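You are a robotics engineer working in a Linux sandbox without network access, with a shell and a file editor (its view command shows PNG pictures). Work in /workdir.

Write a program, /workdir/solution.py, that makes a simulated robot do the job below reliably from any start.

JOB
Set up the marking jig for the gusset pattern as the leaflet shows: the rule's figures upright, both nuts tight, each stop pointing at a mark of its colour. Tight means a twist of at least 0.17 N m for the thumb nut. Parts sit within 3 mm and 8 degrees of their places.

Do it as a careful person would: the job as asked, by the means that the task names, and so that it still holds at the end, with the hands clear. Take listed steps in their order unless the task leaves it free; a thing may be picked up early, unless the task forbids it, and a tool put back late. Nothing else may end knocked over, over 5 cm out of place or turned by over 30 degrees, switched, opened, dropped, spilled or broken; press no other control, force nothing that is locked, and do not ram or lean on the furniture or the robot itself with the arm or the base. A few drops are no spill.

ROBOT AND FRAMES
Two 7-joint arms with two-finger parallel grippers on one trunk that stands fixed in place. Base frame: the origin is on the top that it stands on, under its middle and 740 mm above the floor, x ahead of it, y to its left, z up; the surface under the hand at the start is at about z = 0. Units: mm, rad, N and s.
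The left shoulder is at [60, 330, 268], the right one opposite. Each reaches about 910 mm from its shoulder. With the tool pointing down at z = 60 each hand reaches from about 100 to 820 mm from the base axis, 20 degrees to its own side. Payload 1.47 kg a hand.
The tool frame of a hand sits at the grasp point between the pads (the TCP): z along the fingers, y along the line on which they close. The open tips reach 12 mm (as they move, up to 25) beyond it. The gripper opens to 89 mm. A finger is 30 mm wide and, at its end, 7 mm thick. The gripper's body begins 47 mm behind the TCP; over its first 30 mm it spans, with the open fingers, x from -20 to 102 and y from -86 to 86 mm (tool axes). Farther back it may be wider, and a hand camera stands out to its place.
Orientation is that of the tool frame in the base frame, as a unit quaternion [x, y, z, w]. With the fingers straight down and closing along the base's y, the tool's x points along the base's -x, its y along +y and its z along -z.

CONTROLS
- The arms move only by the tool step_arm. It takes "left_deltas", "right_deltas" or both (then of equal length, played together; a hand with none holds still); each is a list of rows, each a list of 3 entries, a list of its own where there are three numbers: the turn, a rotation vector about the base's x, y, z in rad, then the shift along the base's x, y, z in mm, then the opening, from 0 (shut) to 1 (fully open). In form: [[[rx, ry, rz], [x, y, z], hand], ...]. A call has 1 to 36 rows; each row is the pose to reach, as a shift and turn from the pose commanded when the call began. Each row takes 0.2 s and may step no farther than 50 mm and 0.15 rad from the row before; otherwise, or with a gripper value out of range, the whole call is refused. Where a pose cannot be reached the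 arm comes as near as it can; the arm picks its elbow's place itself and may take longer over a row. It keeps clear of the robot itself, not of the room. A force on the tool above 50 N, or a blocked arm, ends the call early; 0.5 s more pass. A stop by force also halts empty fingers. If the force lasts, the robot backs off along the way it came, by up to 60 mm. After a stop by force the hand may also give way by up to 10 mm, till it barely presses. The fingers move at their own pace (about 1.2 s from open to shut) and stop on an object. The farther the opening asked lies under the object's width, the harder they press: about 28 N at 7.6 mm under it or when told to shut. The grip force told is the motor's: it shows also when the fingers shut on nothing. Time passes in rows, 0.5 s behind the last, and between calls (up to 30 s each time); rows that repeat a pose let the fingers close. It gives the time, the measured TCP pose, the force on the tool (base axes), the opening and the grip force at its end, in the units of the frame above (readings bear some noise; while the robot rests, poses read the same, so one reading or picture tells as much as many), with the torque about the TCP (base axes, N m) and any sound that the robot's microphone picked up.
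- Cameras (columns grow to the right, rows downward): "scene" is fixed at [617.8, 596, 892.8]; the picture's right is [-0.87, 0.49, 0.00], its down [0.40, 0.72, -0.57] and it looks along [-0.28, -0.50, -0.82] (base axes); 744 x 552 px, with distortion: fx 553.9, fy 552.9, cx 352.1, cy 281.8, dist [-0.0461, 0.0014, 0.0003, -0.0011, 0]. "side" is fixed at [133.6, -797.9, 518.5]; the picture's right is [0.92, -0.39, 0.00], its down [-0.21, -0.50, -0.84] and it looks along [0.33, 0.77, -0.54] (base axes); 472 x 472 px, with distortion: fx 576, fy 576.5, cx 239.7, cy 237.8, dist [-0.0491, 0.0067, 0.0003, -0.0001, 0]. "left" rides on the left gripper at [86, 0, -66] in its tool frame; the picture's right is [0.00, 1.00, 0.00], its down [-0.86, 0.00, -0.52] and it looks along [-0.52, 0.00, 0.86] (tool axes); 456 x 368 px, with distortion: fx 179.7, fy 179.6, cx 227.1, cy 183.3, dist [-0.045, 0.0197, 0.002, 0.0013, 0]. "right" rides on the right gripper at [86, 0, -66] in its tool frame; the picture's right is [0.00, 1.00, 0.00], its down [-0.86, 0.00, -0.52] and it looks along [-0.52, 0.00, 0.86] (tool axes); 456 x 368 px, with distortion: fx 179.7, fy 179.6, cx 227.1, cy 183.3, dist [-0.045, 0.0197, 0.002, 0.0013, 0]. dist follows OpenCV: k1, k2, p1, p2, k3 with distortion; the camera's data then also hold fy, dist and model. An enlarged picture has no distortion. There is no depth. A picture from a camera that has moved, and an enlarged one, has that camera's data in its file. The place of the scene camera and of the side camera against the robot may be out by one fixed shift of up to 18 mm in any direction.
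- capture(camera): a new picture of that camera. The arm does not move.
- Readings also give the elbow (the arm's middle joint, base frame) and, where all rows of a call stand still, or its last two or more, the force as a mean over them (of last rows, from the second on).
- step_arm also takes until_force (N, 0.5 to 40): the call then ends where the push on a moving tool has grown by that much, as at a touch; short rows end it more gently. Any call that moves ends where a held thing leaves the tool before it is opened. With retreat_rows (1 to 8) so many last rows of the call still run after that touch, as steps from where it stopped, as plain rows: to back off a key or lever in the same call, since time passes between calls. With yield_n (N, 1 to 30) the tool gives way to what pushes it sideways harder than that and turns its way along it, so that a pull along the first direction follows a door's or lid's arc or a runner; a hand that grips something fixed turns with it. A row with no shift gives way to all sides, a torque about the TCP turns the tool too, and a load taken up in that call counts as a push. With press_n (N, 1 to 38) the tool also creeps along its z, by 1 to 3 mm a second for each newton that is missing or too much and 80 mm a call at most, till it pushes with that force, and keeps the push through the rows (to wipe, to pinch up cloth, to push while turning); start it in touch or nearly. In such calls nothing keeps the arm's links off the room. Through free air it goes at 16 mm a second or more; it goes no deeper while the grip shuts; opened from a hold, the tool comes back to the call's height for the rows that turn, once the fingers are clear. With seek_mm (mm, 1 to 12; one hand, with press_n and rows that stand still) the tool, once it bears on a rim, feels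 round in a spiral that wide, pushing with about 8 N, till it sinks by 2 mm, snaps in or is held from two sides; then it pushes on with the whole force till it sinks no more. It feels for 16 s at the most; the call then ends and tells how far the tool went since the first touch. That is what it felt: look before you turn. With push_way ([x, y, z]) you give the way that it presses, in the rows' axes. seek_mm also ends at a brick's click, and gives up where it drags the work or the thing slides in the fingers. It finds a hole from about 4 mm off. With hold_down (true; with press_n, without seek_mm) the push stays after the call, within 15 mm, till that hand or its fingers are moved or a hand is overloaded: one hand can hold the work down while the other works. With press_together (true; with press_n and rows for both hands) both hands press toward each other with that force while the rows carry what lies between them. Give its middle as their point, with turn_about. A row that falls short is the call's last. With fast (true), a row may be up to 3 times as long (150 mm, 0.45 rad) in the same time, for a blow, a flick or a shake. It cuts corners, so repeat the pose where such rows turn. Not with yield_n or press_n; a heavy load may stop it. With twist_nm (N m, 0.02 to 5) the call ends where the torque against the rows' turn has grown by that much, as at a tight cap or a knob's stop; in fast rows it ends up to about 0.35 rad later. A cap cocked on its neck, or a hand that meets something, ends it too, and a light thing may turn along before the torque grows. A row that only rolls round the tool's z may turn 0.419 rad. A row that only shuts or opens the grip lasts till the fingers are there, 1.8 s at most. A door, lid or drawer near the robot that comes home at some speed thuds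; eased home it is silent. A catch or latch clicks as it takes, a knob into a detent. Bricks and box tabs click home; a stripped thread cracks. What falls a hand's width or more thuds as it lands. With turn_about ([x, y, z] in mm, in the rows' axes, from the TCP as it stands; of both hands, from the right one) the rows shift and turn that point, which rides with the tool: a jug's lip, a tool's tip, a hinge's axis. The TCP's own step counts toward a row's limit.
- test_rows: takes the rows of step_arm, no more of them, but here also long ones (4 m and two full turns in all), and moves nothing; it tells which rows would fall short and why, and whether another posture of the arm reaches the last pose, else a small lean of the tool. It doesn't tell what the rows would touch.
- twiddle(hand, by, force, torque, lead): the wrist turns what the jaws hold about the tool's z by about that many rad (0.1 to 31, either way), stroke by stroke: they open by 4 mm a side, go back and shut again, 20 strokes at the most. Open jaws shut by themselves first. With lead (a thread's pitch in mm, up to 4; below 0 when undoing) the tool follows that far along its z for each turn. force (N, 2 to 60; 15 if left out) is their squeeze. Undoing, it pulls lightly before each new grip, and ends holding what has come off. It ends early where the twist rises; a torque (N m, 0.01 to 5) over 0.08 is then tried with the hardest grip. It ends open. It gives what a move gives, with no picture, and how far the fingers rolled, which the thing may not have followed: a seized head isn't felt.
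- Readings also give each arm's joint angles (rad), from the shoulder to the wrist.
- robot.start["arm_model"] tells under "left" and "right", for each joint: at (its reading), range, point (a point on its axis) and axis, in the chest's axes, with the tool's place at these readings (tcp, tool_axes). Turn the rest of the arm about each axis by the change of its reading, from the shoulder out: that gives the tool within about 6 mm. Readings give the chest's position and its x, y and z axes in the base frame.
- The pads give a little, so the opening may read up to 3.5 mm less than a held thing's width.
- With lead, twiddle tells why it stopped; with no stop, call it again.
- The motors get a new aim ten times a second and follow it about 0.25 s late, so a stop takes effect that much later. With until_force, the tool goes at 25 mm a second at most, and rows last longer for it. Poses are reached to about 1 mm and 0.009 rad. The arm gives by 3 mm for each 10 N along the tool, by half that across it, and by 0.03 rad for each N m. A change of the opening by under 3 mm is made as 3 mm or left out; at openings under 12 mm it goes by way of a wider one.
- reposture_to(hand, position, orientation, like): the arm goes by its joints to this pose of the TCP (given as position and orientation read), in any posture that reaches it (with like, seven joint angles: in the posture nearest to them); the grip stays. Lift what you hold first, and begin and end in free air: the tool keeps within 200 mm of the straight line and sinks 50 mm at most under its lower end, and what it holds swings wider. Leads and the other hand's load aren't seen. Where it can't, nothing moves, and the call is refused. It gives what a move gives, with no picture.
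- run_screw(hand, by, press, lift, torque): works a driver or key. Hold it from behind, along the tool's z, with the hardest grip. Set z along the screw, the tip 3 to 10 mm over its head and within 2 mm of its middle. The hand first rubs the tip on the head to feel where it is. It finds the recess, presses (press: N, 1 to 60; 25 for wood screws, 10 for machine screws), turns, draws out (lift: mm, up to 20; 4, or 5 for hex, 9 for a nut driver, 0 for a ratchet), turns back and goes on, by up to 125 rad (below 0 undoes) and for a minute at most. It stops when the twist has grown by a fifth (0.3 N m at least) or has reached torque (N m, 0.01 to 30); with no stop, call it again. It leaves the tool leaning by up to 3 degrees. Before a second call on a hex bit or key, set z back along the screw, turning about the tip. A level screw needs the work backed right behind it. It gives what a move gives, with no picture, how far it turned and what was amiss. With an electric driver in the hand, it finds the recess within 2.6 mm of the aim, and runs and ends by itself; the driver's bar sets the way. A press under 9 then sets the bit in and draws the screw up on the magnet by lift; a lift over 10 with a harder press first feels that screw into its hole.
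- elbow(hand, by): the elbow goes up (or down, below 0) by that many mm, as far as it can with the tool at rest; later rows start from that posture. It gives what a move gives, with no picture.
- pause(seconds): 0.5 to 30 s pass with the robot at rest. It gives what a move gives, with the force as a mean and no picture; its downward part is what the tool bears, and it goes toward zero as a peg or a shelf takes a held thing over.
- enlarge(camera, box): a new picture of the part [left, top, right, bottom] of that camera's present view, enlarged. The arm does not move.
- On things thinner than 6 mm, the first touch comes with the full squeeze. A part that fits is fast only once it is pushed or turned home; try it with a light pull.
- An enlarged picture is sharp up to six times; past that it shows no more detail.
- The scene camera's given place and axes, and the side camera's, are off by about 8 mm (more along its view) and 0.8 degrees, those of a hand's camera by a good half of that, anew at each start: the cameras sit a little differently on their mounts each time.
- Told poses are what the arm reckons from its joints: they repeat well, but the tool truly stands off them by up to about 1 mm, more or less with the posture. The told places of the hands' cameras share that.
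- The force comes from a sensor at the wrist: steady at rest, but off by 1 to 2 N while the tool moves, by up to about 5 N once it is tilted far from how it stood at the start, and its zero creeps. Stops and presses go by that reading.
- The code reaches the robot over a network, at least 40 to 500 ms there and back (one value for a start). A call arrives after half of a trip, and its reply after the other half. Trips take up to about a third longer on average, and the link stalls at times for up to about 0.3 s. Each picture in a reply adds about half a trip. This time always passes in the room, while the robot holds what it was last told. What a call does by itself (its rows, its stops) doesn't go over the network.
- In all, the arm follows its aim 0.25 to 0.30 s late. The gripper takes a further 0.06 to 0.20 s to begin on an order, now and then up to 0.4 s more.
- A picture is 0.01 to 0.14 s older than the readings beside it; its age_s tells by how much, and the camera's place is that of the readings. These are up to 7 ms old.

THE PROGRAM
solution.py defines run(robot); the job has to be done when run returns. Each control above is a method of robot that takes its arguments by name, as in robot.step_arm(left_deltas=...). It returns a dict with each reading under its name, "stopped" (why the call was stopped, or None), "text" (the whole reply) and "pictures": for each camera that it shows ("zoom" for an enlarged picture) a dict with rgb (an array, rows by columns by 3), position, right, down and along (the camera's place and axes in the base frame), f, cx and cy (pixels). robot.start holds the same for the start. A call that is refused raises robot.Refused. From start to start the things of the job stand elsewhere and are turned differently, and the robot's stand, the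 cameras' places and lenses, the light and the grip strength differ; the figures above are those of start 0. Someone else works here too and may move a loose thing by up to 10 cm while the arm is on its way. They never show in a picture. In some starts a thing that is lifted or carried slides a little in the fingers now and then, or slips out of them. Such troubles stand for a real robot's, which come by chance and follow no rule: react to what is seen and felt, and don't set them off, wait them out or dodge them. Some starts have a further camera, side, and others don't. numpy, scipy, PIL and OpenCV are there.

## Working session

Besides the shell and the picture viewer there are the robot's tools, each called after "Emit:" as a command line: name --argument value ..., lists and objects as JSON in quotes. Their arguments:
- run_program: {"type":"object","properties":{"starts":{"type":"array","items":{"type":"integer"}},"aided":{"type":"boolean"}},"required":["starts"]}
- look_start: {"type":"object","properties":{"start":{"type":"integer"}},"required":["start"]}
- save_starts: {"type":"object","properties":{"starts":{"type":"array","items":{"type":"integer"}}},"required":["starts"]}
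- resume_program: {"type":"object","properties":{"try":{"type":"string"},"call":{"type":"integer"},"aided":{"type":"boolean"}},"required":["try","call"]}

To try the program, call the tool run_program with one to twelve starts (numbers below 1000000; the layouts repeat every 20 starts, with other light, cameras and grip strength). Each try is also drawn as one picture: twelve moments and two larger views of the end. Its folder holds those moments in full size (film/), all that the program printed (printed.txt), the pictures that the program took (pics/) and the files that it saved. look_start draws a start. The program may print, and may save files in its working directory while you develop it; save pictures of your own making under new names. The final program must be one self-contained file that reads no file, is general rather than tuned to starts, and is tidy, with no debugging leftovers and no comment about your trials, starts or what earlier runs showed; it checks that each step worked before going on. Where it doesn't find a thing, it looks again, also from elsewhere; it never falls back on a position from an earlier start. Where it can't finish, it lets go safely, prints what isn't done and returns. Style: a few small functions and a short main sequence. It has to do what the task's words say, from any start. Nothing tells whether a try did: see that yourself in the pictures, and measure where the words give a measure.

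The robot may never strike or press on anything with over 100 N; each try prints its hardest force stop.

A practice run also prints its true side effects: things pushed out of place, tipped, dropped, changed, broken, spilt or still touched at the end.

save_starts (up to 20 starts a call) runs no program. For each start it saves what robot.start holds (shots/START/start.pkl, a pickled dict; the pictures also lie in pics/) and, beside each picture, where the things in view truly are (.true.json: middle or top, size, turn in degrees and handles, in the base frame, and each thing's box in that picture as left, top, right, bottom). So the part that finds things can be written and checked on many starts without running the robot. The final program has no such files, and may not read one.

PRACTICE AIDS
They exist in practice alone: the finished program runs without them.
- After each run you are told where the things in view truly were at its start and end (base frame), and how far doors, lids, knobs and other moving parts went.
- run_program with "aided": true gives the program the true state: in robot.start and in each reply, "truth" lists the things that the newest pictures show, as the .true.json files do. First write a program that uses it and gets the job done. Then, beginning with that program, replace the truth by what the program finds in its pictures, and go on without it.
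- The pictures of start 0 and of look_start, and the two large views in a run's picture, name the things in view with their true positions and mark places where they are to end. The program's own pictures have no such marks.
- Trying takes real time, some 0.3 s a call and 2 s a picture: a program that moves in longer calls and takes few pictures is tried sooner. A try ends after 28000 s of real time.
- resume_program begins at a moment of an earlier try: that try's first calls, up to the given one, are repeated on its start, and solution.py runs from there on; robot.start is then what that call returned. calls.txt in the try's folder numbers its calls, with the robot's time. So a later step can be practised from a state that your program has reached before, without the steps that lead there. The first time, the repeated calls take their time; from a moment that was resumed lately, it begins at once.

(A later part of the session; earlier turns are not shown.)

View /tmp/m.png

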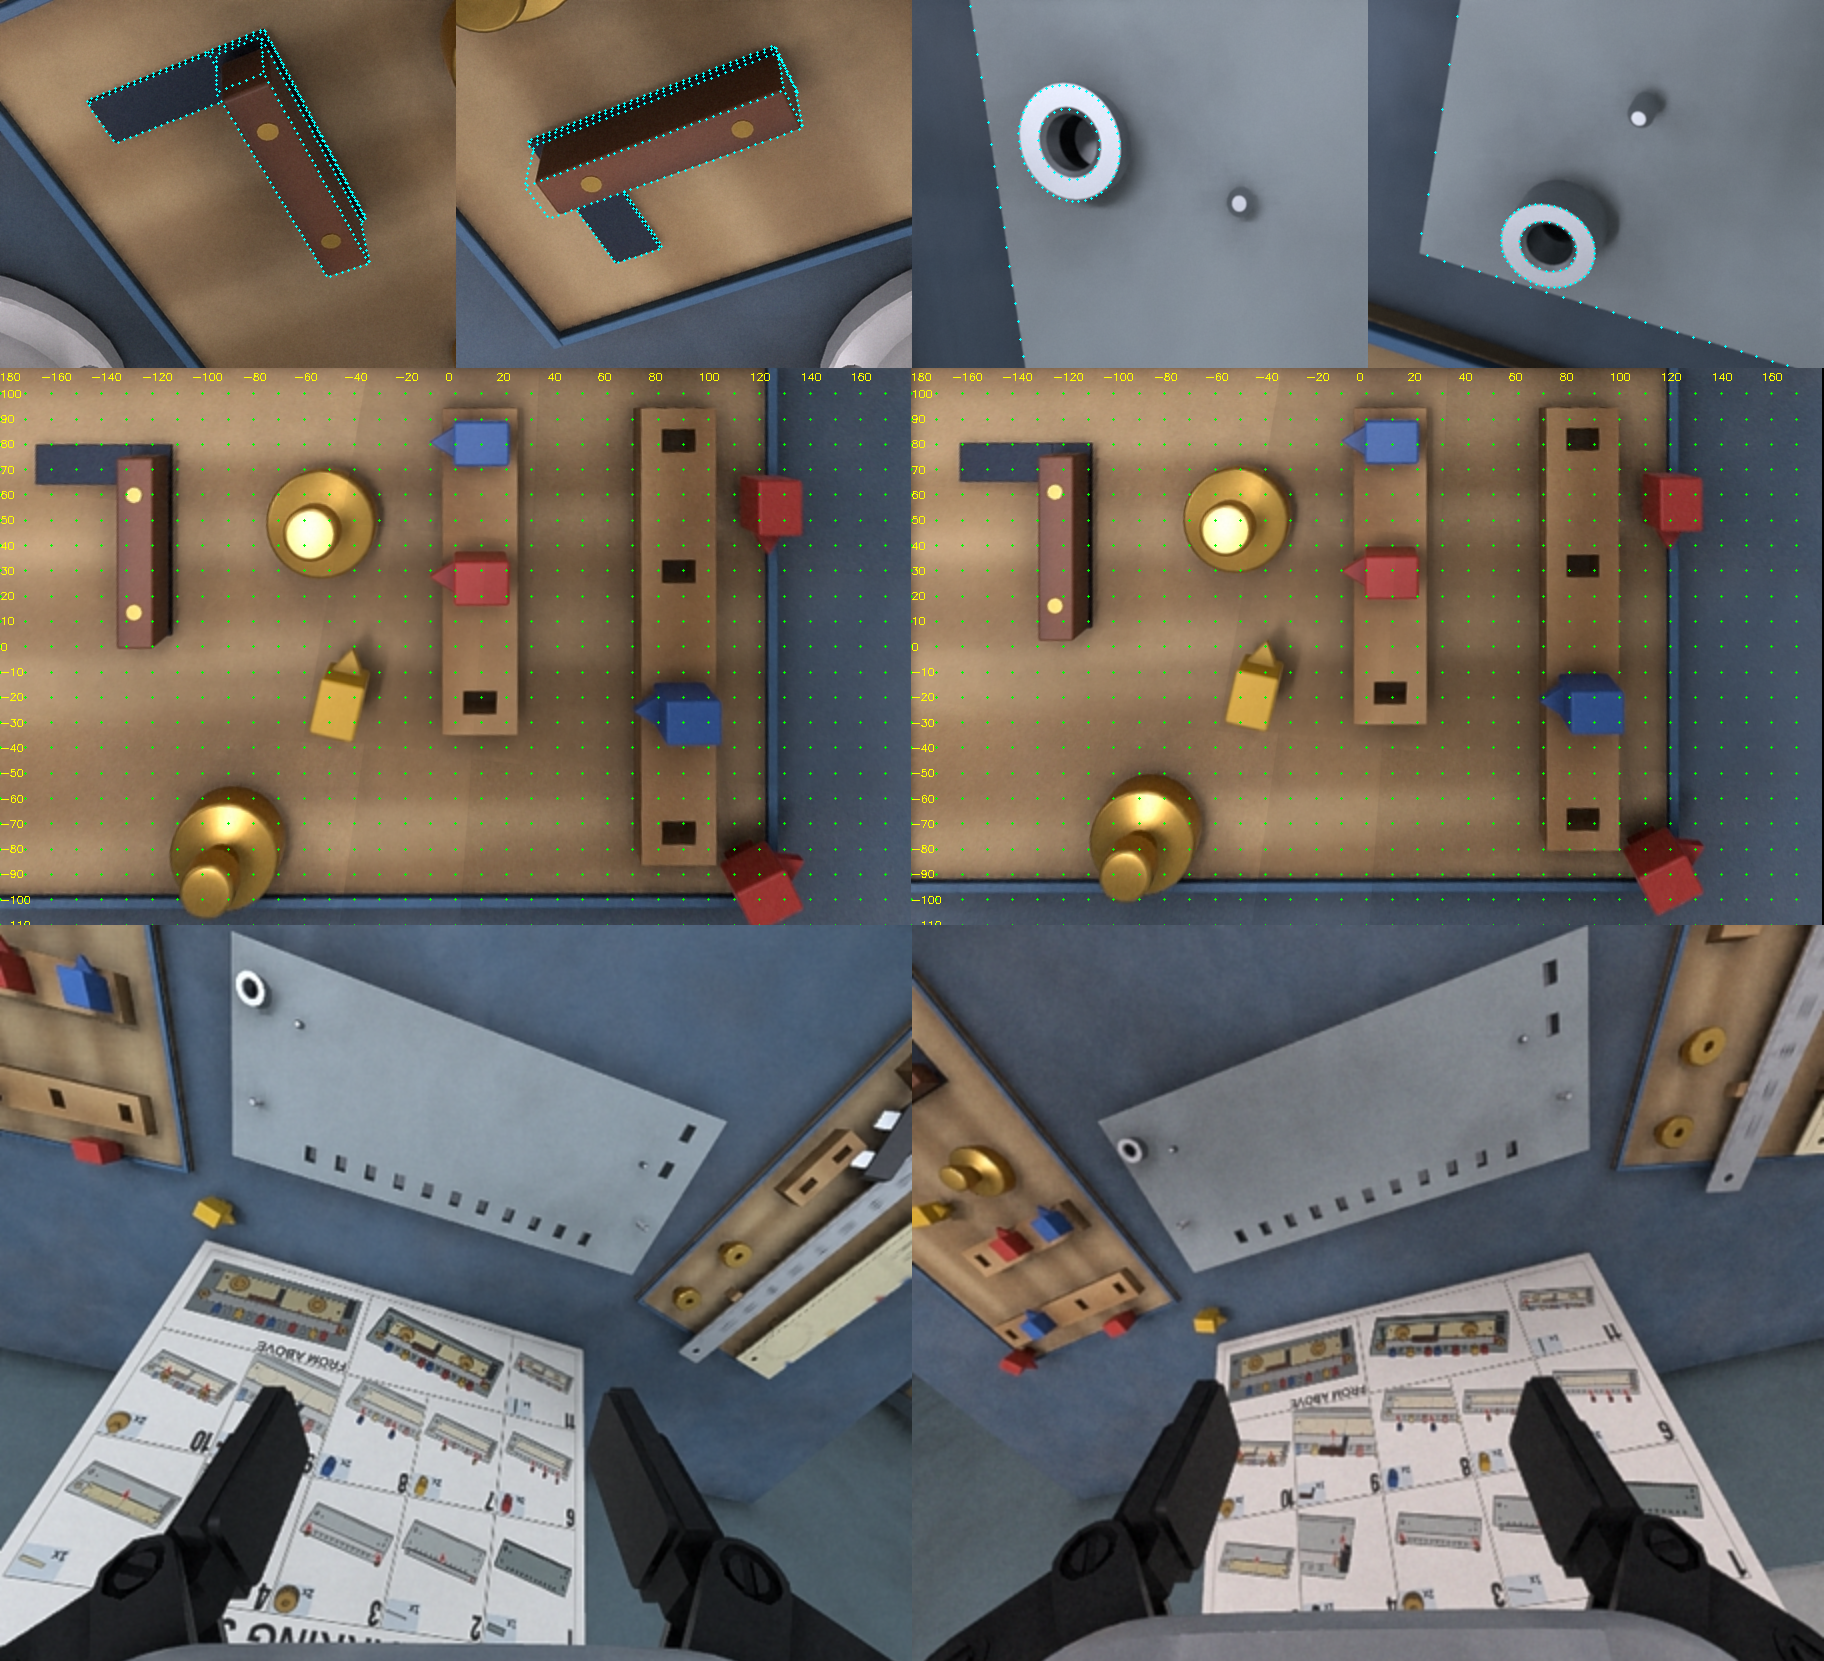

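```bash
cd /workdir && ls -la . src runs && cat src/a_geom.py
```

```text
.:
total 64
drwxr-xr-x  7 agent agent  4096 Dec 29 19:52 .
drwxr-xr-x 22 root  root   4096 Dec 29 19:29 ..
-rw-r--r--  1 agent agent   602 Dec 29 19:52 dev_tail.py
-rw-r--r--  1 agent agent  2042 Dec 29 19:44 devlib.py
-rw-r--r--  1 agent agent   636 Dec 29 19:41 mont.py
drwxr-xr-x  2 agent agent  4096 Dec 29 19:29 pics
drwxr-xr-x  7 agent agent  4096 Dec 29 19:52 runs
drwxr-xr-x 22 agent agent  4096 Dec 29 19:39 shots
-rw-r--r--  1 agent agent   682 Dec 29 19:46 show.py
-rw-r--r--  1 agent agent 16324 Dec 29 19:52 solution.py
drwxr-xr-x  2 agent agent  4096 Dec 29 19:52 src
drwxr-xr-x  3 agent agent  4096 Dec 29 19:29 start0

runs:
total 28
drwxr-xr-x 7 agent agent 4096 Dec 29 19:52 .
drwxr-xr-x 7 agent agent 4096 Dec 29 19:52 ..
drwxr-xr-x 4 agent agent 4096 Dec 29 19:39 002_start0
drwxr-xr-x 4 agent agent 4096 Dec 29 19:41 003_start5
drwxr-xr-x 4 agent agent 4096 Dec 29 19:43 004_start0
drwxr-xr-x 4 agent agent 4096 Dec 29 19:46 005_start0
drwxr-xr-x 4 agent agent 4096 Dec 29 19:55 006_start15

src:
total 28
drwxr-xr-x 2 agent agent 4096 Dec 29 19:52 .
drwxr-xr-x 7 agent agent 4096 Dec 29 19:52 ..
-rw-r--r-- 1 agent agent 5362 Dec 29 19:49 a_geom.py
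-rw-r--r-- 1 agent agent 1689 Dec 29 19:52 c_view.py
-rw-r--r-- 1 agent agent 6634 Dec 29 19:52 e_arm.py
"""Set up the gusset marking jig as its leaflet shows."""
import itertools
from dataclasses import dataclass, field

import cv2
import numpy as np
from scipy.spatial import ConvexHull
from scipy.spatial.transform import Rotation

# ---------------------------------------------------------------- poses (4 x 4, mm)

X, Y, Z = np.eye(3)
inv = np.linalg.inv
norm = np.linalg.norm


def pose(shift=(0, 0, 0), turn=(0, 0, 0)):
    T = np.eye(4)
    T[:3, :3] = cv2.Rodrigues(np.array(turn, float))[0]
    T[:3, 3] = shift
    return T


def flat(x, y, z=0.0, yaw=0.0):
    return pose((x, y, z), (0, 0, yaw))


def frame(origin, y_axis, z_axis):
    T = pose(origin)
    T[:3, :3] = np.c_[np.cross(y_axis, z_axis), y_axis, z_axis]
    return T


def apply(T, points):
    return np.asarray(points, float) @ T[:3, :3].T + T[:3, 3]


def shifted(T, shift):
    return pose(shift) @ T


def yaw_of(T):
    return np.arctan2(T[1, 0], T[0, 0])


def turn_between(A, B):
    """Rotation vector, in base axes, that turns A into B."""
    return Rotation.from_matrix(B[:3, :3] @ A[:3, :3].T).as_rotvec()


def gap(A, B):
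    """Distance (mm) and angle (degrees) between two poses."""
    return norm(A[:3, 3] - B[:3, 3]), np.degrees(norm(turn_between(A, B)))


def unit(v):
    return v / (norm(v, axis=-1, keepdims=True) + 1e-12)


# ---------------------------------------------------------------- shapes made of convex solids

class Solid:
    """A convex body: its corners, its face planes and its edges with their two faces."""

    def __init__(self, corners):
        self.corners = np.array(corners, float)
        hull = ConvexHull(self.corners)
        self.planes = np.unique(hull.equations.round(4), axis=0)
        self.triangles = self.corners[hull.simplices]
        self.edges = []
        for i, neighbours in enumerate(hull.neighbors):
            for k, j in enumerate(neighbours):
                normals = hull.equations[[i, j], :3]
                if j > i and normals[0] @ normals[1] < 0.9999:
                    self.edges.append((*np.delete(self.triangles[i], k, 0), *normals))
        self.centre = (self.corners.min(0) + self.corners.max(0)) / 2
        self.radius = norm(self.corners - self.centre, axis=1).max()

    def distance(self, points):
        """Negative inside; outside it is never more than the true distance."""
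        return (points @ self.planes[:, :3].T + self.planes[:, 3]).max(1)

    def hides(self, eye, points):
        at_eye = self.planes[:, :3] @ eye + self.planes[:, 3] + 0.2
        at_end = points @ self.planes[:, :3].T + self.planes[:, 3] + 0.2
        cross = at_eye / (at_eye - at_end + 1e-12)
        enter = np.where(at_eye > 0, np.where(at_end < 0, cross, 2), 0).max(1)
        leave = np.where((at_eye <= 0) & (at_end > 0), cross, 1).min(1)
        return enter < leave


def box(xs, ys, zs):
    return Solid(list(itertools.product(xs, ys, zs)))


def circle(x, y, z, radius, n=24):
    a = np.arange(n) * 2 * np.pi / n
    return np.c_[x + radius * np.cos(a), y + radius * np.sin(a), np.full(n, z)]


def rectangle(x, y, z, half_x, half_y):
    return np.array([[x + i * half_x, y + j * half_y, z] for i, j in ((-1, -1), (1, -1), (1, 1), (-1, 1))])


def turned(profile, x=0, y=0, n=24):
    """A round solid from (radius, height) pairs."""
    return Solid(np.vstack([circle(x, y, z, r, n) for r, z in profile]))


def along(a, b, spacing):
    n = max(1, round(norm(b - a) / spacing))
    return a + np.outer((np.arange(n) + 0.5) / n, b - a)


class Shape:
    """Solids, and closed outlines drawn on them, sampled along their edges and over their skin."""

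    def __init__(self, solids, outlines=(), spacing=1.5, downward=()):
        self.solids = solids
        self.corners = np.vstack([s.corners for s in solids])
        self.centre = (self.corners.min(0) + self.corners.max(0)) / 2
        self.radius = norm(self.corners - self.centre, axis=1).max()
        edges = [e for s in solids for e in s.edges]
        for loops, normal in ((outlines, Z), (downward, -Z)):
            edges += [(a, b, normal, normal) for loop in loops for a, b in zip(loop, np.roll(loop, -1, 0))]
        samples = np.array([[p, unit(b - a), n0, n1] for a, b, n0, n1 in edges
                            for p in along(a, b, max(spacing, norm(b - a) / 40))])
        self.points, self.tangents, self.normals = samples[:, 0], samples[:, 1], samples[:, 2:]
        bend = (samples[:, 2] * samples[:, 3]).sum(1)
        self.sharp = (bend < 0.85) | (bend > 0.9999)

    def distance(self, points):
        return np.min([s.distance(points) for s in self.solids], 0)

    def hides(self, eye, points):
        hidden = np.zeros(len(points), bool)
        rays = unit(points - eye)
        for s in self.solids:
            near = np.flatnonzero(norm(np.cross(rays, s.centre - eye), axis=1) < s.radius)
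            if len(near):
                hidden[near] |= s.hides(eye, points[near])
        return hidden

    def visible(self, eye):
        """Indices of the edge samples that show from the eye, and which of them are silhouette."""
        facing = np.einsum('nkj,nj->nk', self.normals, unit(eye - self.points)) > 0.02
        rim = facing[:, 0] != facing[:, 1]
        seen = np.flatnonzero(rim | (facing.all(1) & self.sharp))
        seen = seen[~self.hides(eye, self.points[seen])]
        return seen, rim[seen]
```

```bash
cd /workdir && cat src/c_view.py src/e_arm.py dev_tail.py
```

```text
# ---------------------------------------------------------------- pictures

MOUNT = frame((86.3, 0, -67), unit(np.array([-0.8561, 0, -0.5168])), unit(np.array([-0.5168, 0, 0.8561])))


def told_camera(picture):
    T = pose(picture["position"])
    T[:3, :3] = Rotation.from_matrix(np.c_[picture["right"], picture["down"], picture["along"]]).as_matrix()
    return T


class View:
    """An undistorted picture of a hand's camera, with the pose and opening of that hand."""

    def __init__(self, picture, tool, mount, opening):
        self.rgb = np.ascontiguousarray(picture["rgb"])
        self.f, self.centre = picture["f"], np.array([picture["cx"], picture["cy"]])
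        self.tool, self.mount, self.opening = tool, mount, opening
        self.size = np.array(self.rgb.shape[1::-1])

    @property
    def camera(self):
        return self.tool @ self.mount

    @property
    def eye(self):
        return self.camera[:3, 3]

    def pixels(self, local):
        """Pixels of points given in the camera's frame."""
        return self.centre + self.f * local[..., :2] / np.maximum(local[..., 2:], 1.0)

    def project(self, points):
        return self.pixels(apply(inv(self.camera), points))

    def rays(self, pixels):
        flat_part = (np.asarray(pixels, float) - self.centre) / self.f
        return unit(np.concatenate([flat_part, np.ones_like(flat_part[..., :1])], -1) @ self.camera[:3, :3].T)

    def on_level(self, pixels, z):
        rays = self.rays(pixels)
        return self.eye + rays * (z - self.eye[2]) / np.minimum(rays[..., 2:], -1e-3)

    def holds(self, pixels, margin=2):
        return ((pixels >= margin) & (pixels < self.size - 1 - margin)).all(-1)
# ---------------------------------------------------------------- one arm

OPEN = 88.8
DOWN = pose(turn=(0, np.pi, 0))


def pointing_down(x, y, z, yaw=0.0):
    return flat(x, y, z, yaw) @ DOWN


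class Chain:
    """Kinematics of one arm."""

    def __init__(self, start, side):
        model = start["arm_model"][side]
        chest = pose(start["chest position"])
        self.at, self.range = np.array(model["at"]), np.array(model["range"])
        self.points, self.axes = apply(chest, model["point"]), unit(np.array(model["axis"]))
        self.tool = chest @ frame(model["tcp"], *unit(np.array(model["tool_axes"][1:])))
        self.shoulder, self.sense = self.points[0], np.sign(self.axes[0, 2])

    def forward(self, q):
        """The tool's pose, and a point and the direction of each joint's axis."""
        T, points, axes = np.eye(4), [], []
        for point, axis, angle in zip(self.points, self.axes, q - self.at):
            points.append(T[:3, :3] @ point + T[:3, 3])
            axes.append(T[:3, :3] @ axis)
            joint = pose(turn=axis * angle)
            joint[:3, 3] = point - joint[:3, :3] @ point
            T = T @ joint
        return T @ self.tool, np.array(points), np.array(axes)

    def follow(self, q, goal, steps=30):
        """Joints near q, elbow up, that reach the goal (the last joint unbounded), and how far they miss."""
        for _ in range(steps):
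            T, points, axes = self.forward(q)
            miss = np.r_[(goal[:3, 3] - T[:3, 3]) / 300, turn_between(T, goal)]
            J = np.vstack([np.cross(axes, T[:3, 3] - points).T / 300, axes.T])
            back = J.T @ inv(J @ J.T + 1e-3 * np.eye(6))
            upright = -np.array([0, 0, 0.5, 0, 0.1, 0, 0]) * q
            step = back @ miss + (np.eye(7) - inv(J.T @ J + 1e-6 * np.eye(7)) @ J.T @ J) @ upright
            q = q + step * min(1, 0.5 / (abs(step).max() + 1e-9))
            q[:6] = np.clip(q[:6], self.range[:6, 0] + 0.1, self.range[:6, 1] - 0.1)
            if abs(step).max() < 3e-3:
                break
        return q, norm(miss)

    def solve(self, goal):
        """Elbow-up joints for the goal, or None if it is out of reach."""
        wrist = apply(goal, (0, 0, -250)) - self.shoulder
        if not 180 < norm(wrist) < 700:
            return None
        q = np.array([self.sense * np.arctan2(wrist[1], wrist[0]), 0.1, 0, 1.8, 0, 1.2, 0])
        start = self.forward(q)[0]
        q[6] = self.sense * twist_between(start, goal)
        q, miss = self.follow(q, goal)
        q[6] = (q[6] + np.pi) % (2 * np.pi) - np.pi
        return q if miss < 0.01 else None


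def twist_between(A, B):
    """The part of the turn from A to B that is a roll about the tool's z."""
    x, y, z, w = Rotation.from_matrix(A[:3, :3].T @ B[:3, :3]).as_quat(canonical=True)
    return 2 * np.arctan2(z, w)


def between(A, B, twist, part):
    """The pose part of the way from A to B, with this much roll in all."""
    swing = turn_between(A @ flat(0, 0, 0, twist), B)
    T = pose(turn=swing * part) @ A @ flat(0, 0, 0, twist * part)
    T[:3, 3] = A[:3, 3] + part * (B[:3, 3] - A[:3, 3])
    return T


class Arm:
    """Moves one hand to poses in the base frame and takes its pictures."""

    def __init__(self, robot, side):
        self.robot, self.side = robot, side
        self.chain = Chain(robot.start, side)
        self.mount = MOUNT
        self.lens = robot.start["pictures"][side]
        self.reply = robot.start
        self.pose = self.measured()
        self.asked = OPEN
        self.camera_offset = (told_camera(self.lens) @ inv(MOUNT))[:3, 3] - self.pose[:3, 3]

    def reading(self, name):
        return np.array(self.reply[f"{self.side}_{name}"])

    @property
    def opening(self):
        return float(self.reading("width"))

    def measured(self):
        return pose(self.reading("position"), Rotation.from_quat(self.reading("orientation")).as_rotvec())

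    def settle(self):
        self.reply = self.robot.pause(seconds=0.5)
        self.pose = self.measured()

    def play(self, poses, **options):
        """Go through the poses, one a row. False if the call was stopped or fell short."""
        for first in range(0, len(poses), 36):
            batch = poses[first:first + 36]
            rows = [[turn_between(self.pose, T).tolist(), (T[:3, 3] - self.pose[:3, 3]).tolist(), self.asked / OPEN]
                    for T in batch]
            self.reply = self.robot.step_arm(**{f"{self.side}_deltas": rows}, **options)
            self.pose = batch[-1]
            distance, angle = gap(self.pose, self.measured())
            if self.reply["stopped"] or distance > 4 or angle > 2:
                self.settle()
                return False
        return True

    def twist_to(self, goal):
        """The roll that leads to the goal without running the wrist against its stop."""
        twist = twist_between(self.pose, goal)
        q = self.reading("joint angles")
        for part in (0.25, 0.5, 0.75, 1):
            q = self.chain.follow(q, between(self.pose, goal, twist, part), 8)[0]
        return twist - self.chain.sense * 2 * np.pi * round(q[6] / (2 * np.pi))

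    def move(self, goal, stride=48.0, twist=None, **options):
        """Go straight to the goal, at most a stride a row."""
        distance, angle = gap(self.pose, goal)
        if twist is None:
            twist = self.twist_to(goal) if angle > 20 or distance > 100 else twist_between(self.pose, goal)
        swing = norm(turn_between(self.pose @ flat(0, 0, 0, twist), goal))
        n = int(np.ceil(max(distance / stride, (abs(twist) + swing) / 0.145, 1)))
        return self.play([between(self.pose, goal, twist, k / n) for k in range(1, n + 1)], **options)

    def grip(self, opening):
        self.asked = float(np.clip(opening, 0, OPEN))
        self.play([self.pose])

    def picture(self, box):
        picture = self.robot.enlarge(camera=self.side, box=[float(b) for b in box])["pictures"]["zoom"]
        self.pose = shifted(told_camera(picture) @ inv(MOUNT), -self.camera_offset)
        return View(picture, self.pose, self.mount, self.opening)

    def zoom(self, point, radius):
        """An enlarged picture of what lies within the radius of a point."""
        local = apply(inv(self.pose @ self.mount), point)
        size = np.array(self.lens["rgb"].shape[1::-1])
        half = size * np.clip(self.lens["f"] * radius * norm(local) / local[2] ** 2 / size[1], 1 / 12, 0.45)
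        middle = np.clip((self.lens["cx"], self.lens["cy"]) + self.lens["f"] * local[:2] / local[2], half, size - half)
        return self.picture([*(middle - half), *(middle + half)])
import pickle
LOG=[]
def keep(v,tag,side=''):
    LOG.append(dict(rgb=v.rgb,f=v.f,cx=v.centre[0],cy=v.centre[1],tool=v.tool,mount=v.mount,opening=v.opening,tag=tag,hand=side))
def save(): pickle.dump(LOG,open('log.pkl','wb'))
def viewpose(Xp,dist,yaw,slant):
    T=pointing_down(0,0,0,np.radians(yaw)); a=np.radians(slant)
    cam=np.array(Xp)-dist*(T[:3,:3]@[-np.sin(a),0,np.cos(a)])
    T[:3,3]=cam-T[:3,:3]@MOUNT[:3,3]; return T
def go(a,T):
    q=a.chain.solve(T); ok=a.move(T)
    print(a.side,ok,T[:3,3].round(),'pred',None if q is None else q.round(2),'real',a.reading('joint angles').round(2))
```

View /workdir/start0/pics/000_scene.png

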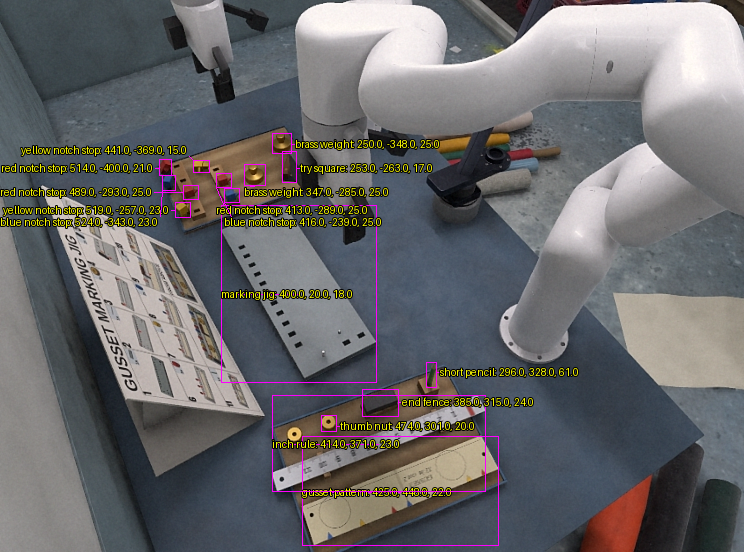

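View /workdir/runs/003_start5/pics/009_zoom.png

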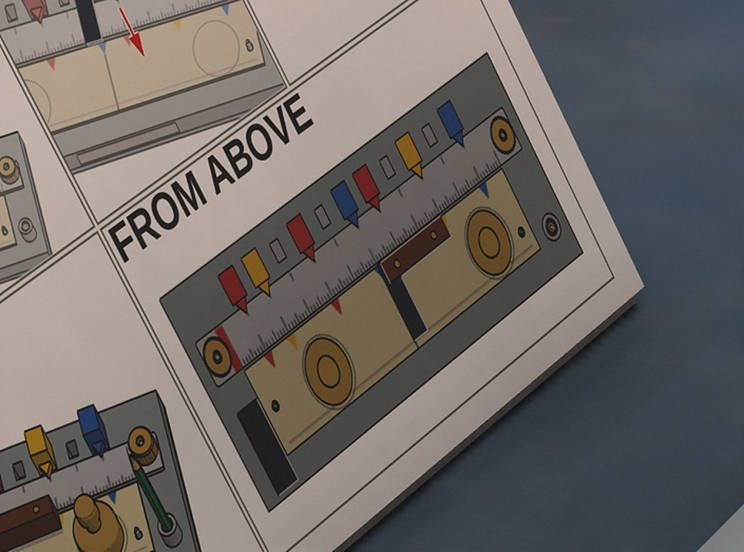

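```bash
cd /workdir && cat shots/0/pics/000_scene.true.json | head -c 5000; ls shots/0/pics runs/003_start5/pics; cat /tmp/meas.py; cat /tmp/cal.py
```

```text
{"time_s": 0.0, "things": [{"name": "marking jig", "centre": [400.0, 20.0, 18.0], "size": [380.0, 144.0, 35.0], "yaw": -90.0, "tilt": 0, "foot_top_z": [0.0, 35.0], "box": [221, 205, 376, 382]}, {"name": "gusset pattern", "centre": [425.0, 448.0, 22.0], "size": [305.0, 58.0, 2.0], "yaw": -9.0, "tilt": 0, "foot_top_z": [21.0, 23.0], "box": [302, 436, 498, 545]}, {"name": "inch rule", "centre": [414.0, 371.0, 23.0], "size": [360.0, 30.0, 3.0], "yaw": -9.0, "tilt": 0, "foot_top_z": [21.0, 24.0], "box": [272, 395, 485, 491]}, {"name": "end fence", "centre": [385.0, 315.0, 24.0], "size": [22.0, 56.0, 30.0], "yaw": -99.0, "tilt": 0, "foot_top_z": [9.0, 39.0], "box": [362, 389, 398, 416]}, {"name": "short pencil", "centre": [296.0, 328.0, 61.0], "size": [8.0, 8.0, 108.0], "yaw": -99.0, "tilt": 0, "foot_top_z": [7.0, 115.0], "box": [426, 362, 436, 387]}, {"name": "try square", "centre": [253.0, -263.0, 17.0], "size": [76.0, 54.0, 19.0], "yaw": -127.0, "tilt": 0, "foot_top_z": [7.0, 26.0], "box": [282, 151, 296, 182]}, {"name": "brass weight", "centre": [250.0, -348.0, 25.0], "size": [42.0, 42.0, 36.0], "yaw": -103.0, "tilt": 0, "foot_top_z": [7.0, 43.0], "box": [272, 133, 291, 153]}, {"name": "brass weight", "centre": [347.0, -285.0, 25.0], "size": [42.0, 42.0, 36.0], "yaw": -66.0, "tilt": 0, "foot_top_z": [7.0, 43.0], "box": [244, 164, 265, 185]}, {"name": "red notch stop", "centre": [413.0, -289.0, 25.0], "size": [16.0, 29.0, 32.0], "yaw": -93.0, "tilt": 0, "foot_top_z": [9.0, 41.0], "box": [216, 173, 231, 187]}, {"name": "yellow notch stop", "centre": [519.0, -257.0, 23.0], "size": [16.0, 29.0, 32.0], "yaw": -72.0, "tilt":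 0, "foot_top_z": [7.0, 39.0], "box": [175, 202, 190, 217]}, {"name": "red notch stop", "centre": [514.0, -400.0, 21.0], "size": [16.0, 29.0, 32.0], "yaw": 177.0, "tilt": 42, "foot_top_z": [3.0, 38.0], "box": [159, 159, 171, 175]}, {"name": "blue notch stop", "centre": [416.0, -239.0, 25.0], "size": [16.0, 29.0, 32.0], "yaw": -93.0, "tilt": 0, "foot_top_z": [9.0, 41.0], "box": [224, 188, 239, 202]}, {"name": "red notch stop", "centre": [489.0, -293.0, 25.0], "size": [16.0, 29.0, 32.0], "yaw": -93.0, "tilt": 0, "foot_top_z": [9.0, 41.0], "box": [183, 185, 198, 199]}, {"name": "yellow notch stop", "centre": [441.0, -369.0, 15.0], "size": [16.0, 29.0, 32.0], "yaw": 145.0, "tilt": 90, "foot_top_z": [7.0, 23.0], "box": [193, 160, 209, 172]}, {"name": "blue notch stop", "centre": [524.0, -343.0, 23.0], "size": [16.0, 29.0, 32.0], "yaw": 143.0, "tilt": 0, "foot_top_z": [7.0, 39.0], "box": [162, 175, 175, 190]}, {"name": "thumb nut", "centre": [474.0, 301.0, 20.0], "size": [24.0, 24.0, 14.0], "yaw": -99.0, "tilt": 0, "foot_top_z": [13.0, 27.0], "box": [321, 415, 336, 431]}]}runs/003_start5/pics:
000_left.json
000_left.png
000_right.json
000_right.png
000_scene.json
000_scene.png
000_side.json
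000_side.png
001_zoom.json
001_zoom.png
002_zoom.json
002_zoom.png
003_zoom.json
003_zoom.png
004_zoom.json
004_zoom.png
005_zoom.json
005_zoom.png
006_zoom.json
006_zoom.png
007_zoom.json
007_zoom.png
008_zoom.json
008_zoom.png
009_zoom.json
009_zoom.png
011_zoom.json
011_zoom.png

shots/0/pics:
000_left.json
000_left.png
000_left.true.json
000_right.json
000_right.png
000_right.true.json
000_scene.json
000_scene.png
000_scene.true.json
000_side.json
000_side.png
000_side.true.json
import sys; sys.path.insert(0,'/workdir/src'); sys.path.insert(0,'/tmp')
from cal import *
def load(run):
    L=pickle.load(open(f'/workdir/runs/{run}/log.pkl','rb'))
    for p in L:
        if 'mount' in p: p['C']=p['tool']@p['mount']
        else: p['C']=camT(p)
    return L
def jigshape():
    loops=[rectangle(25.4*k,52,20,4.3,6.3) for k in range(-5,6)]+[rectangle(-165,y,20,4.4,6.4) for y in(-25,-55)]
    return Shape([box((-190,190),(-72,72),(0,20))],loops,3)
def fit(make,g,keys,items,Ds,freeD=(),reaches=(12,9,6,4,3,3),lock=True,verbose=True):
    """items: list of [pose, [views]]"""
    for r in reaches:
        sh=make(g); M=[]
        for k,(T,vs) in enumerate(items):
            for p in vs:
                C=inv(T)@p['C']@Ds[p['hand']]; idx,_=sh.visible(C[:3,3])
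                q,n,ok=measure(p,C,sh.points[idx],sh.tangents[idx],r); M.append((k,p,idx[ok],q[ok],n[ok]))
        ks=keys if r<=6 else []
        dP=[]
        for key in ks:
            g2=dict(g); g2[key]+=0.01; s2=make(g2)
            from scipy.spatial import cKDTree
            j=cKDTree(np.c_[s2.points,abs(s2.tangents)]).query(np.c_[sh.points,abs(sh.tangents)])[1]
            d=(s2.points[j]-sh.points)/0.01; d[norm(d,axis=1)>3]=0; dP.append(d)
        n0=len(ks); n1=n0+6*len(items)
        def unpack(y):
            Ts=[T@pose(y[n0+6*k:n0+6*k+3],y[n0+6*k+3:n0+6*k+6]*.01) for k,(T,_) in enumerate(items)]
            D2=dict(Ds)
            for j,h in enumerate(freeD): D2[h]=Ds[h]@pose(y[n1+6*j:n1+6*j+3],y[n1+6*j+3:n1+6*j+6]*.005)
            return Ts,D2
        def res(y):
            Ts,D2=unpack(y); P=sh.points+sum(a*d for a,d in zip(y,dP))
            out=[((proj(p,inv(Ts[k])@p['C']@D2[p['hand']],P[i])-q)*n).sum(1)/p['f']*200 for k,p,i,q,n in M]
            w=np.r_[np.full(n0,.05),np.tile([.01,.01,30,30,30,.01] if lock else [.02]*6,len(items)),np.full(6*len(freeD),.02)]
            return np.concatenate(out+[y*w])
        s=least_squares(res,np.zeros(n1+6*len(freeD)),loss='cauchy',f_scale=r*0.05,max_nfev=15)
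        Ts,D2=unpack(s.x); Ds.update(D2)
        for it,T in zip(items,Ts): it[0]=T
        for key,a in zip(ks,s.x): g[key]+=a
    if verbose: print('res %.3f'%np.median(abs(s.fun)),{k:round(float(g[k]),2) for k in keys},[(T[:3,3].round(1).tolist(),Rotation.from_matrix(T[:3,:3]).as_euler('ZYX',degrees=True).round(1).tolist()) for T,_ in items])
    ims=[]
    sh=make(g)
    for T,vs in items:
        for p in vs:
            C=inv(T)@p['C']@Ds[p['hand']]; idx,_=sh.visible(C[:3,3]); im=p['rgb'].copy()
            for u in proj(p,C,sh.points[idx]).clip(-9,999): cv2.circle(im,tuple(np.round(u).astype(int).tolist()),1,(0,255,255),-1)
            ims.append(im[:368,:456])
    return ims
def sheet(ims,cols=4):
    ims=list(ims)+[np.zeros_like(ims[0])]*(-len(ims)%cols)
    cv2.imwrite('/tmp/m.png',np.vstack([np.hstack(ims[k:k+cols]) for k in range(0,len(ims),cols)])[...,::-1])
if __name__=='__main__':
    L=load('006_start15'); Ds={'left':np.eye(4),'right':np.eye(4)}; ims=[]
    for h in Ds:
        vs=[p for p in L if p['tag']=='jig' and p['hand']==h]
        it=[[flat(350,70,0,-np.pi/2),vs]]
        ims+=fit(lambda g:jigshape(),{},[],it,Ds,[h],(22,18,14,10,8,6,4,3,3))
        print(h,Ds[h][:3,3].round(2),turn_between(np.eye(4),Ds[h]).round(4))
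    pickle.dump(Ds,open('/tmp/D15.pkl','wb')); sheet(ims)
import sys; sys.path.insert(0,'/workdir/src')
from a_geom import *
import pickle
from scipy.optimize import least_squares
def camT(p):
    C=np.eye(4); R=np.c_[p['right'],p['down'],p['along']]; u,_,v=np.linalg.svd(R); C[:3,:3]=u@v; C[:3,3]=p['position']; return C
def proj(p,C,P):
    q=apply(inv(C),P); return np.c_[p['cx']+p['f']*q[:,0]/q[:,2],p['cy']+p['f']*q[:,1]/q[:,2]]
def measure(p,C,P,Tn,r):
    img=p.get('img')
    if img is None: img=p['img']=cv2.GaussianBlur(p['rgb'].astype('f4'),(0,0),0.8)
    uv=proj(p,C,P); t=unit(proj(p,C,P+0.1*Tn)-uv); n=np.c_[-t[:,1],t[:,0]]
    s=np.arange(-r-1,r+1.01,0.5)
    g=uv[:,None]+s[None,:,None]*n[:,None]
    pr=sum(cv2.remap(img,(g[...,0]+k*t[:,None,0]).astype('f4'),(g[...,1]+k*t[:,None,1]).astype('f4'),cv2.INTER_LINEAR,borderMode=cv2.BORDER_REPLICATE) for k in(-1,0,1))/3
    d=norm(pr[:,2:]-pr[:,:-2],axis=2); s=s[1:-1]
    pk=(d[:,1:-1]>=d[:,2:])&(d[:,1:-1]>d[:,:-2])
    sc=np.where(pk,np.minimum(d[:,1:-1],12)*np.exp(-.5*(s[1:-1]/(r*.6))**2),0)
    k=sc.argmax(1)+1; i=np.arange(len(k)); a,b,c=d[i,k-1],d[i,k],d[i,k+1]
    off=s[k]+0.25*(a-c)/(a-2*b+c-1e-6)
    H,W=img.shape[:2]
    ok=(sc.max(1)>2.5)&(uv[:,0]>3)&(uv[:,0]<W-4)&(uv[:,1]>3)&(uv[:,1]<H-4)
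    return uv+off[:,None]*n,n,ok
def loopsamples(loops,n=5):
    P=[];T=[]
    for lp in loops:
        m=n if len(lp)<=4 else 1
        for a,b in zip(lp,np.roll(lp,-1,0)):
            for f in (np.linspace(.15,.85,m) if m>1 else [0.]): P.append(a+f*(b-a)); T.append(unit(b-a))
    return np.array(P),np.array(T)
def jig(g):
    P,T=loopsamples([rectangle(g['sx']+25.4*k,g['sy'],g['top'],g['hx'],g['hy']) for k in range(-5,6)]+[rectangle(g['fx'],y,g['top'],g['fhx'],g['fhy']) for y in (g['fy0'],g['fy1'])])
    P2,T2=loopsamples([rectangle(0,0,g['top'],g['L'],g['W'])],40)
    P3,T3=loopsamples([circle(g['t0x'],g['t0y'],g['tz'],g['tr']),circle(g['t1x'],g['t1y'],g['tz'],g['tr']),circle(g['p0x'],g['p0y'],g['pz'],g['pr']),circle(g['p1x'],g['p1y'],g['pz'],g['pr']),circle(g['cx'],g['cy'],g['cz'],g['cr']),circle(g['cx'],g['cy'],g['cz'],g['cr2'])])
    return np.vstack([P,P2,P3]),np.vstack([T,T2,T3])
if __name__=='__main__':
    L=pickle.load(open('/workdir/runs/005_start0/log.pkl','rb'))[:21]
    g=dict(sx=0,sy=52,top=20,hx=4.5,hy=6.5,fx=-165,fy0=-25.5,fy1=-56,fhx=4.5,fhy=6.5,L=190,W=72,t0x=-168,t0y=23,t1x=168,t1y=23,tz=35,tr=2,p0x=-142,p0y=-23,p1x=142,p1y=-35,pz=28,pr=1.5,cx=171,cy=-47,cz=33,cr=9.5,cr2=5.5)
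    x=np.r_[-0.98,1.61-2.06,6.83-3.43,-.0031,-.0032,-.0011,399.85,21.3,-1.5715]
    def cams(x): D=pose(x[:3],x[3:6]); J=flat(x[6],x[7],0,x[8]); return [inv(J)@camT(p)@D for p in L]
    N0=13*20+160
    for it,(r,keys,use) in enumerate([(10,[],0),(8,[],0),(6,[],0),(4,['sy','hx','hy','fx','fy0','fy1','fhx','fhy','L','W','sx'],0),(4,['sy','hx','hy','fx','fy0','fy1','fhx','fhy','L','W','sx'],0)]+[(r,[k for k in g if k!='top'],1) for r in (9,7,5,4,3,3)]):
        P,T=jig(g); M=[measure(p,C,P,T,r) for p,C in zip(L,cams(x))]
        for m,p in zip(M,L):
            if not use: m[2][N0:]=False
            if p['tag']=='jig': m[2][N0:]=False
            elif it<2: m[2][:]=False
        def res(y):
            gg=dict(g); gg.update(zip(keys,y[9:])); P,_=jig(gg)
            return np.concatenate([((proj(p,C,P[ok])-q[ok])*n[ok]).sum(1)/p['f']*200 for p,C,(q,n,ok) in zip(L,cams(y),M)])
        s=least_squares(res,np.r_[x,[g[k] for k in keys]],loss='cauchy',f_scale=r*0.06,x_scale=np.r_[1,1,1,.005,.005,.005,1,1,.005,np.ones(len(keys))])
        x=s.x[:9]; g.update(zip(keys,s.x[9:])); print(it,x.round(4),np.median(abs(s.fun)),len(s.fun))
    print({k:round(float(v),2) for k,v in g.items()})
    pickle.dump(x,open('/tmp/cal_left0.pkl','wb'))
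    P,T=jig(g); ims=[]
    for i in (0,1,2,5,6,8,9,12,13,15,19,20):
        im=L[i]['rgb'].copy()
        for u in proj(L[i],cams(x)[i],P): cv2.circle(im,tuple(np.round(u).astype(int).tolist()),0,(255,0,0),-1)
        ims.append(im[:368,:456])
    cv2.imwrite('/tmp/m.png',np.vstack([np.hstack(ims[k:k+4]) for k in (0,4,8)])[...,::-1])
```

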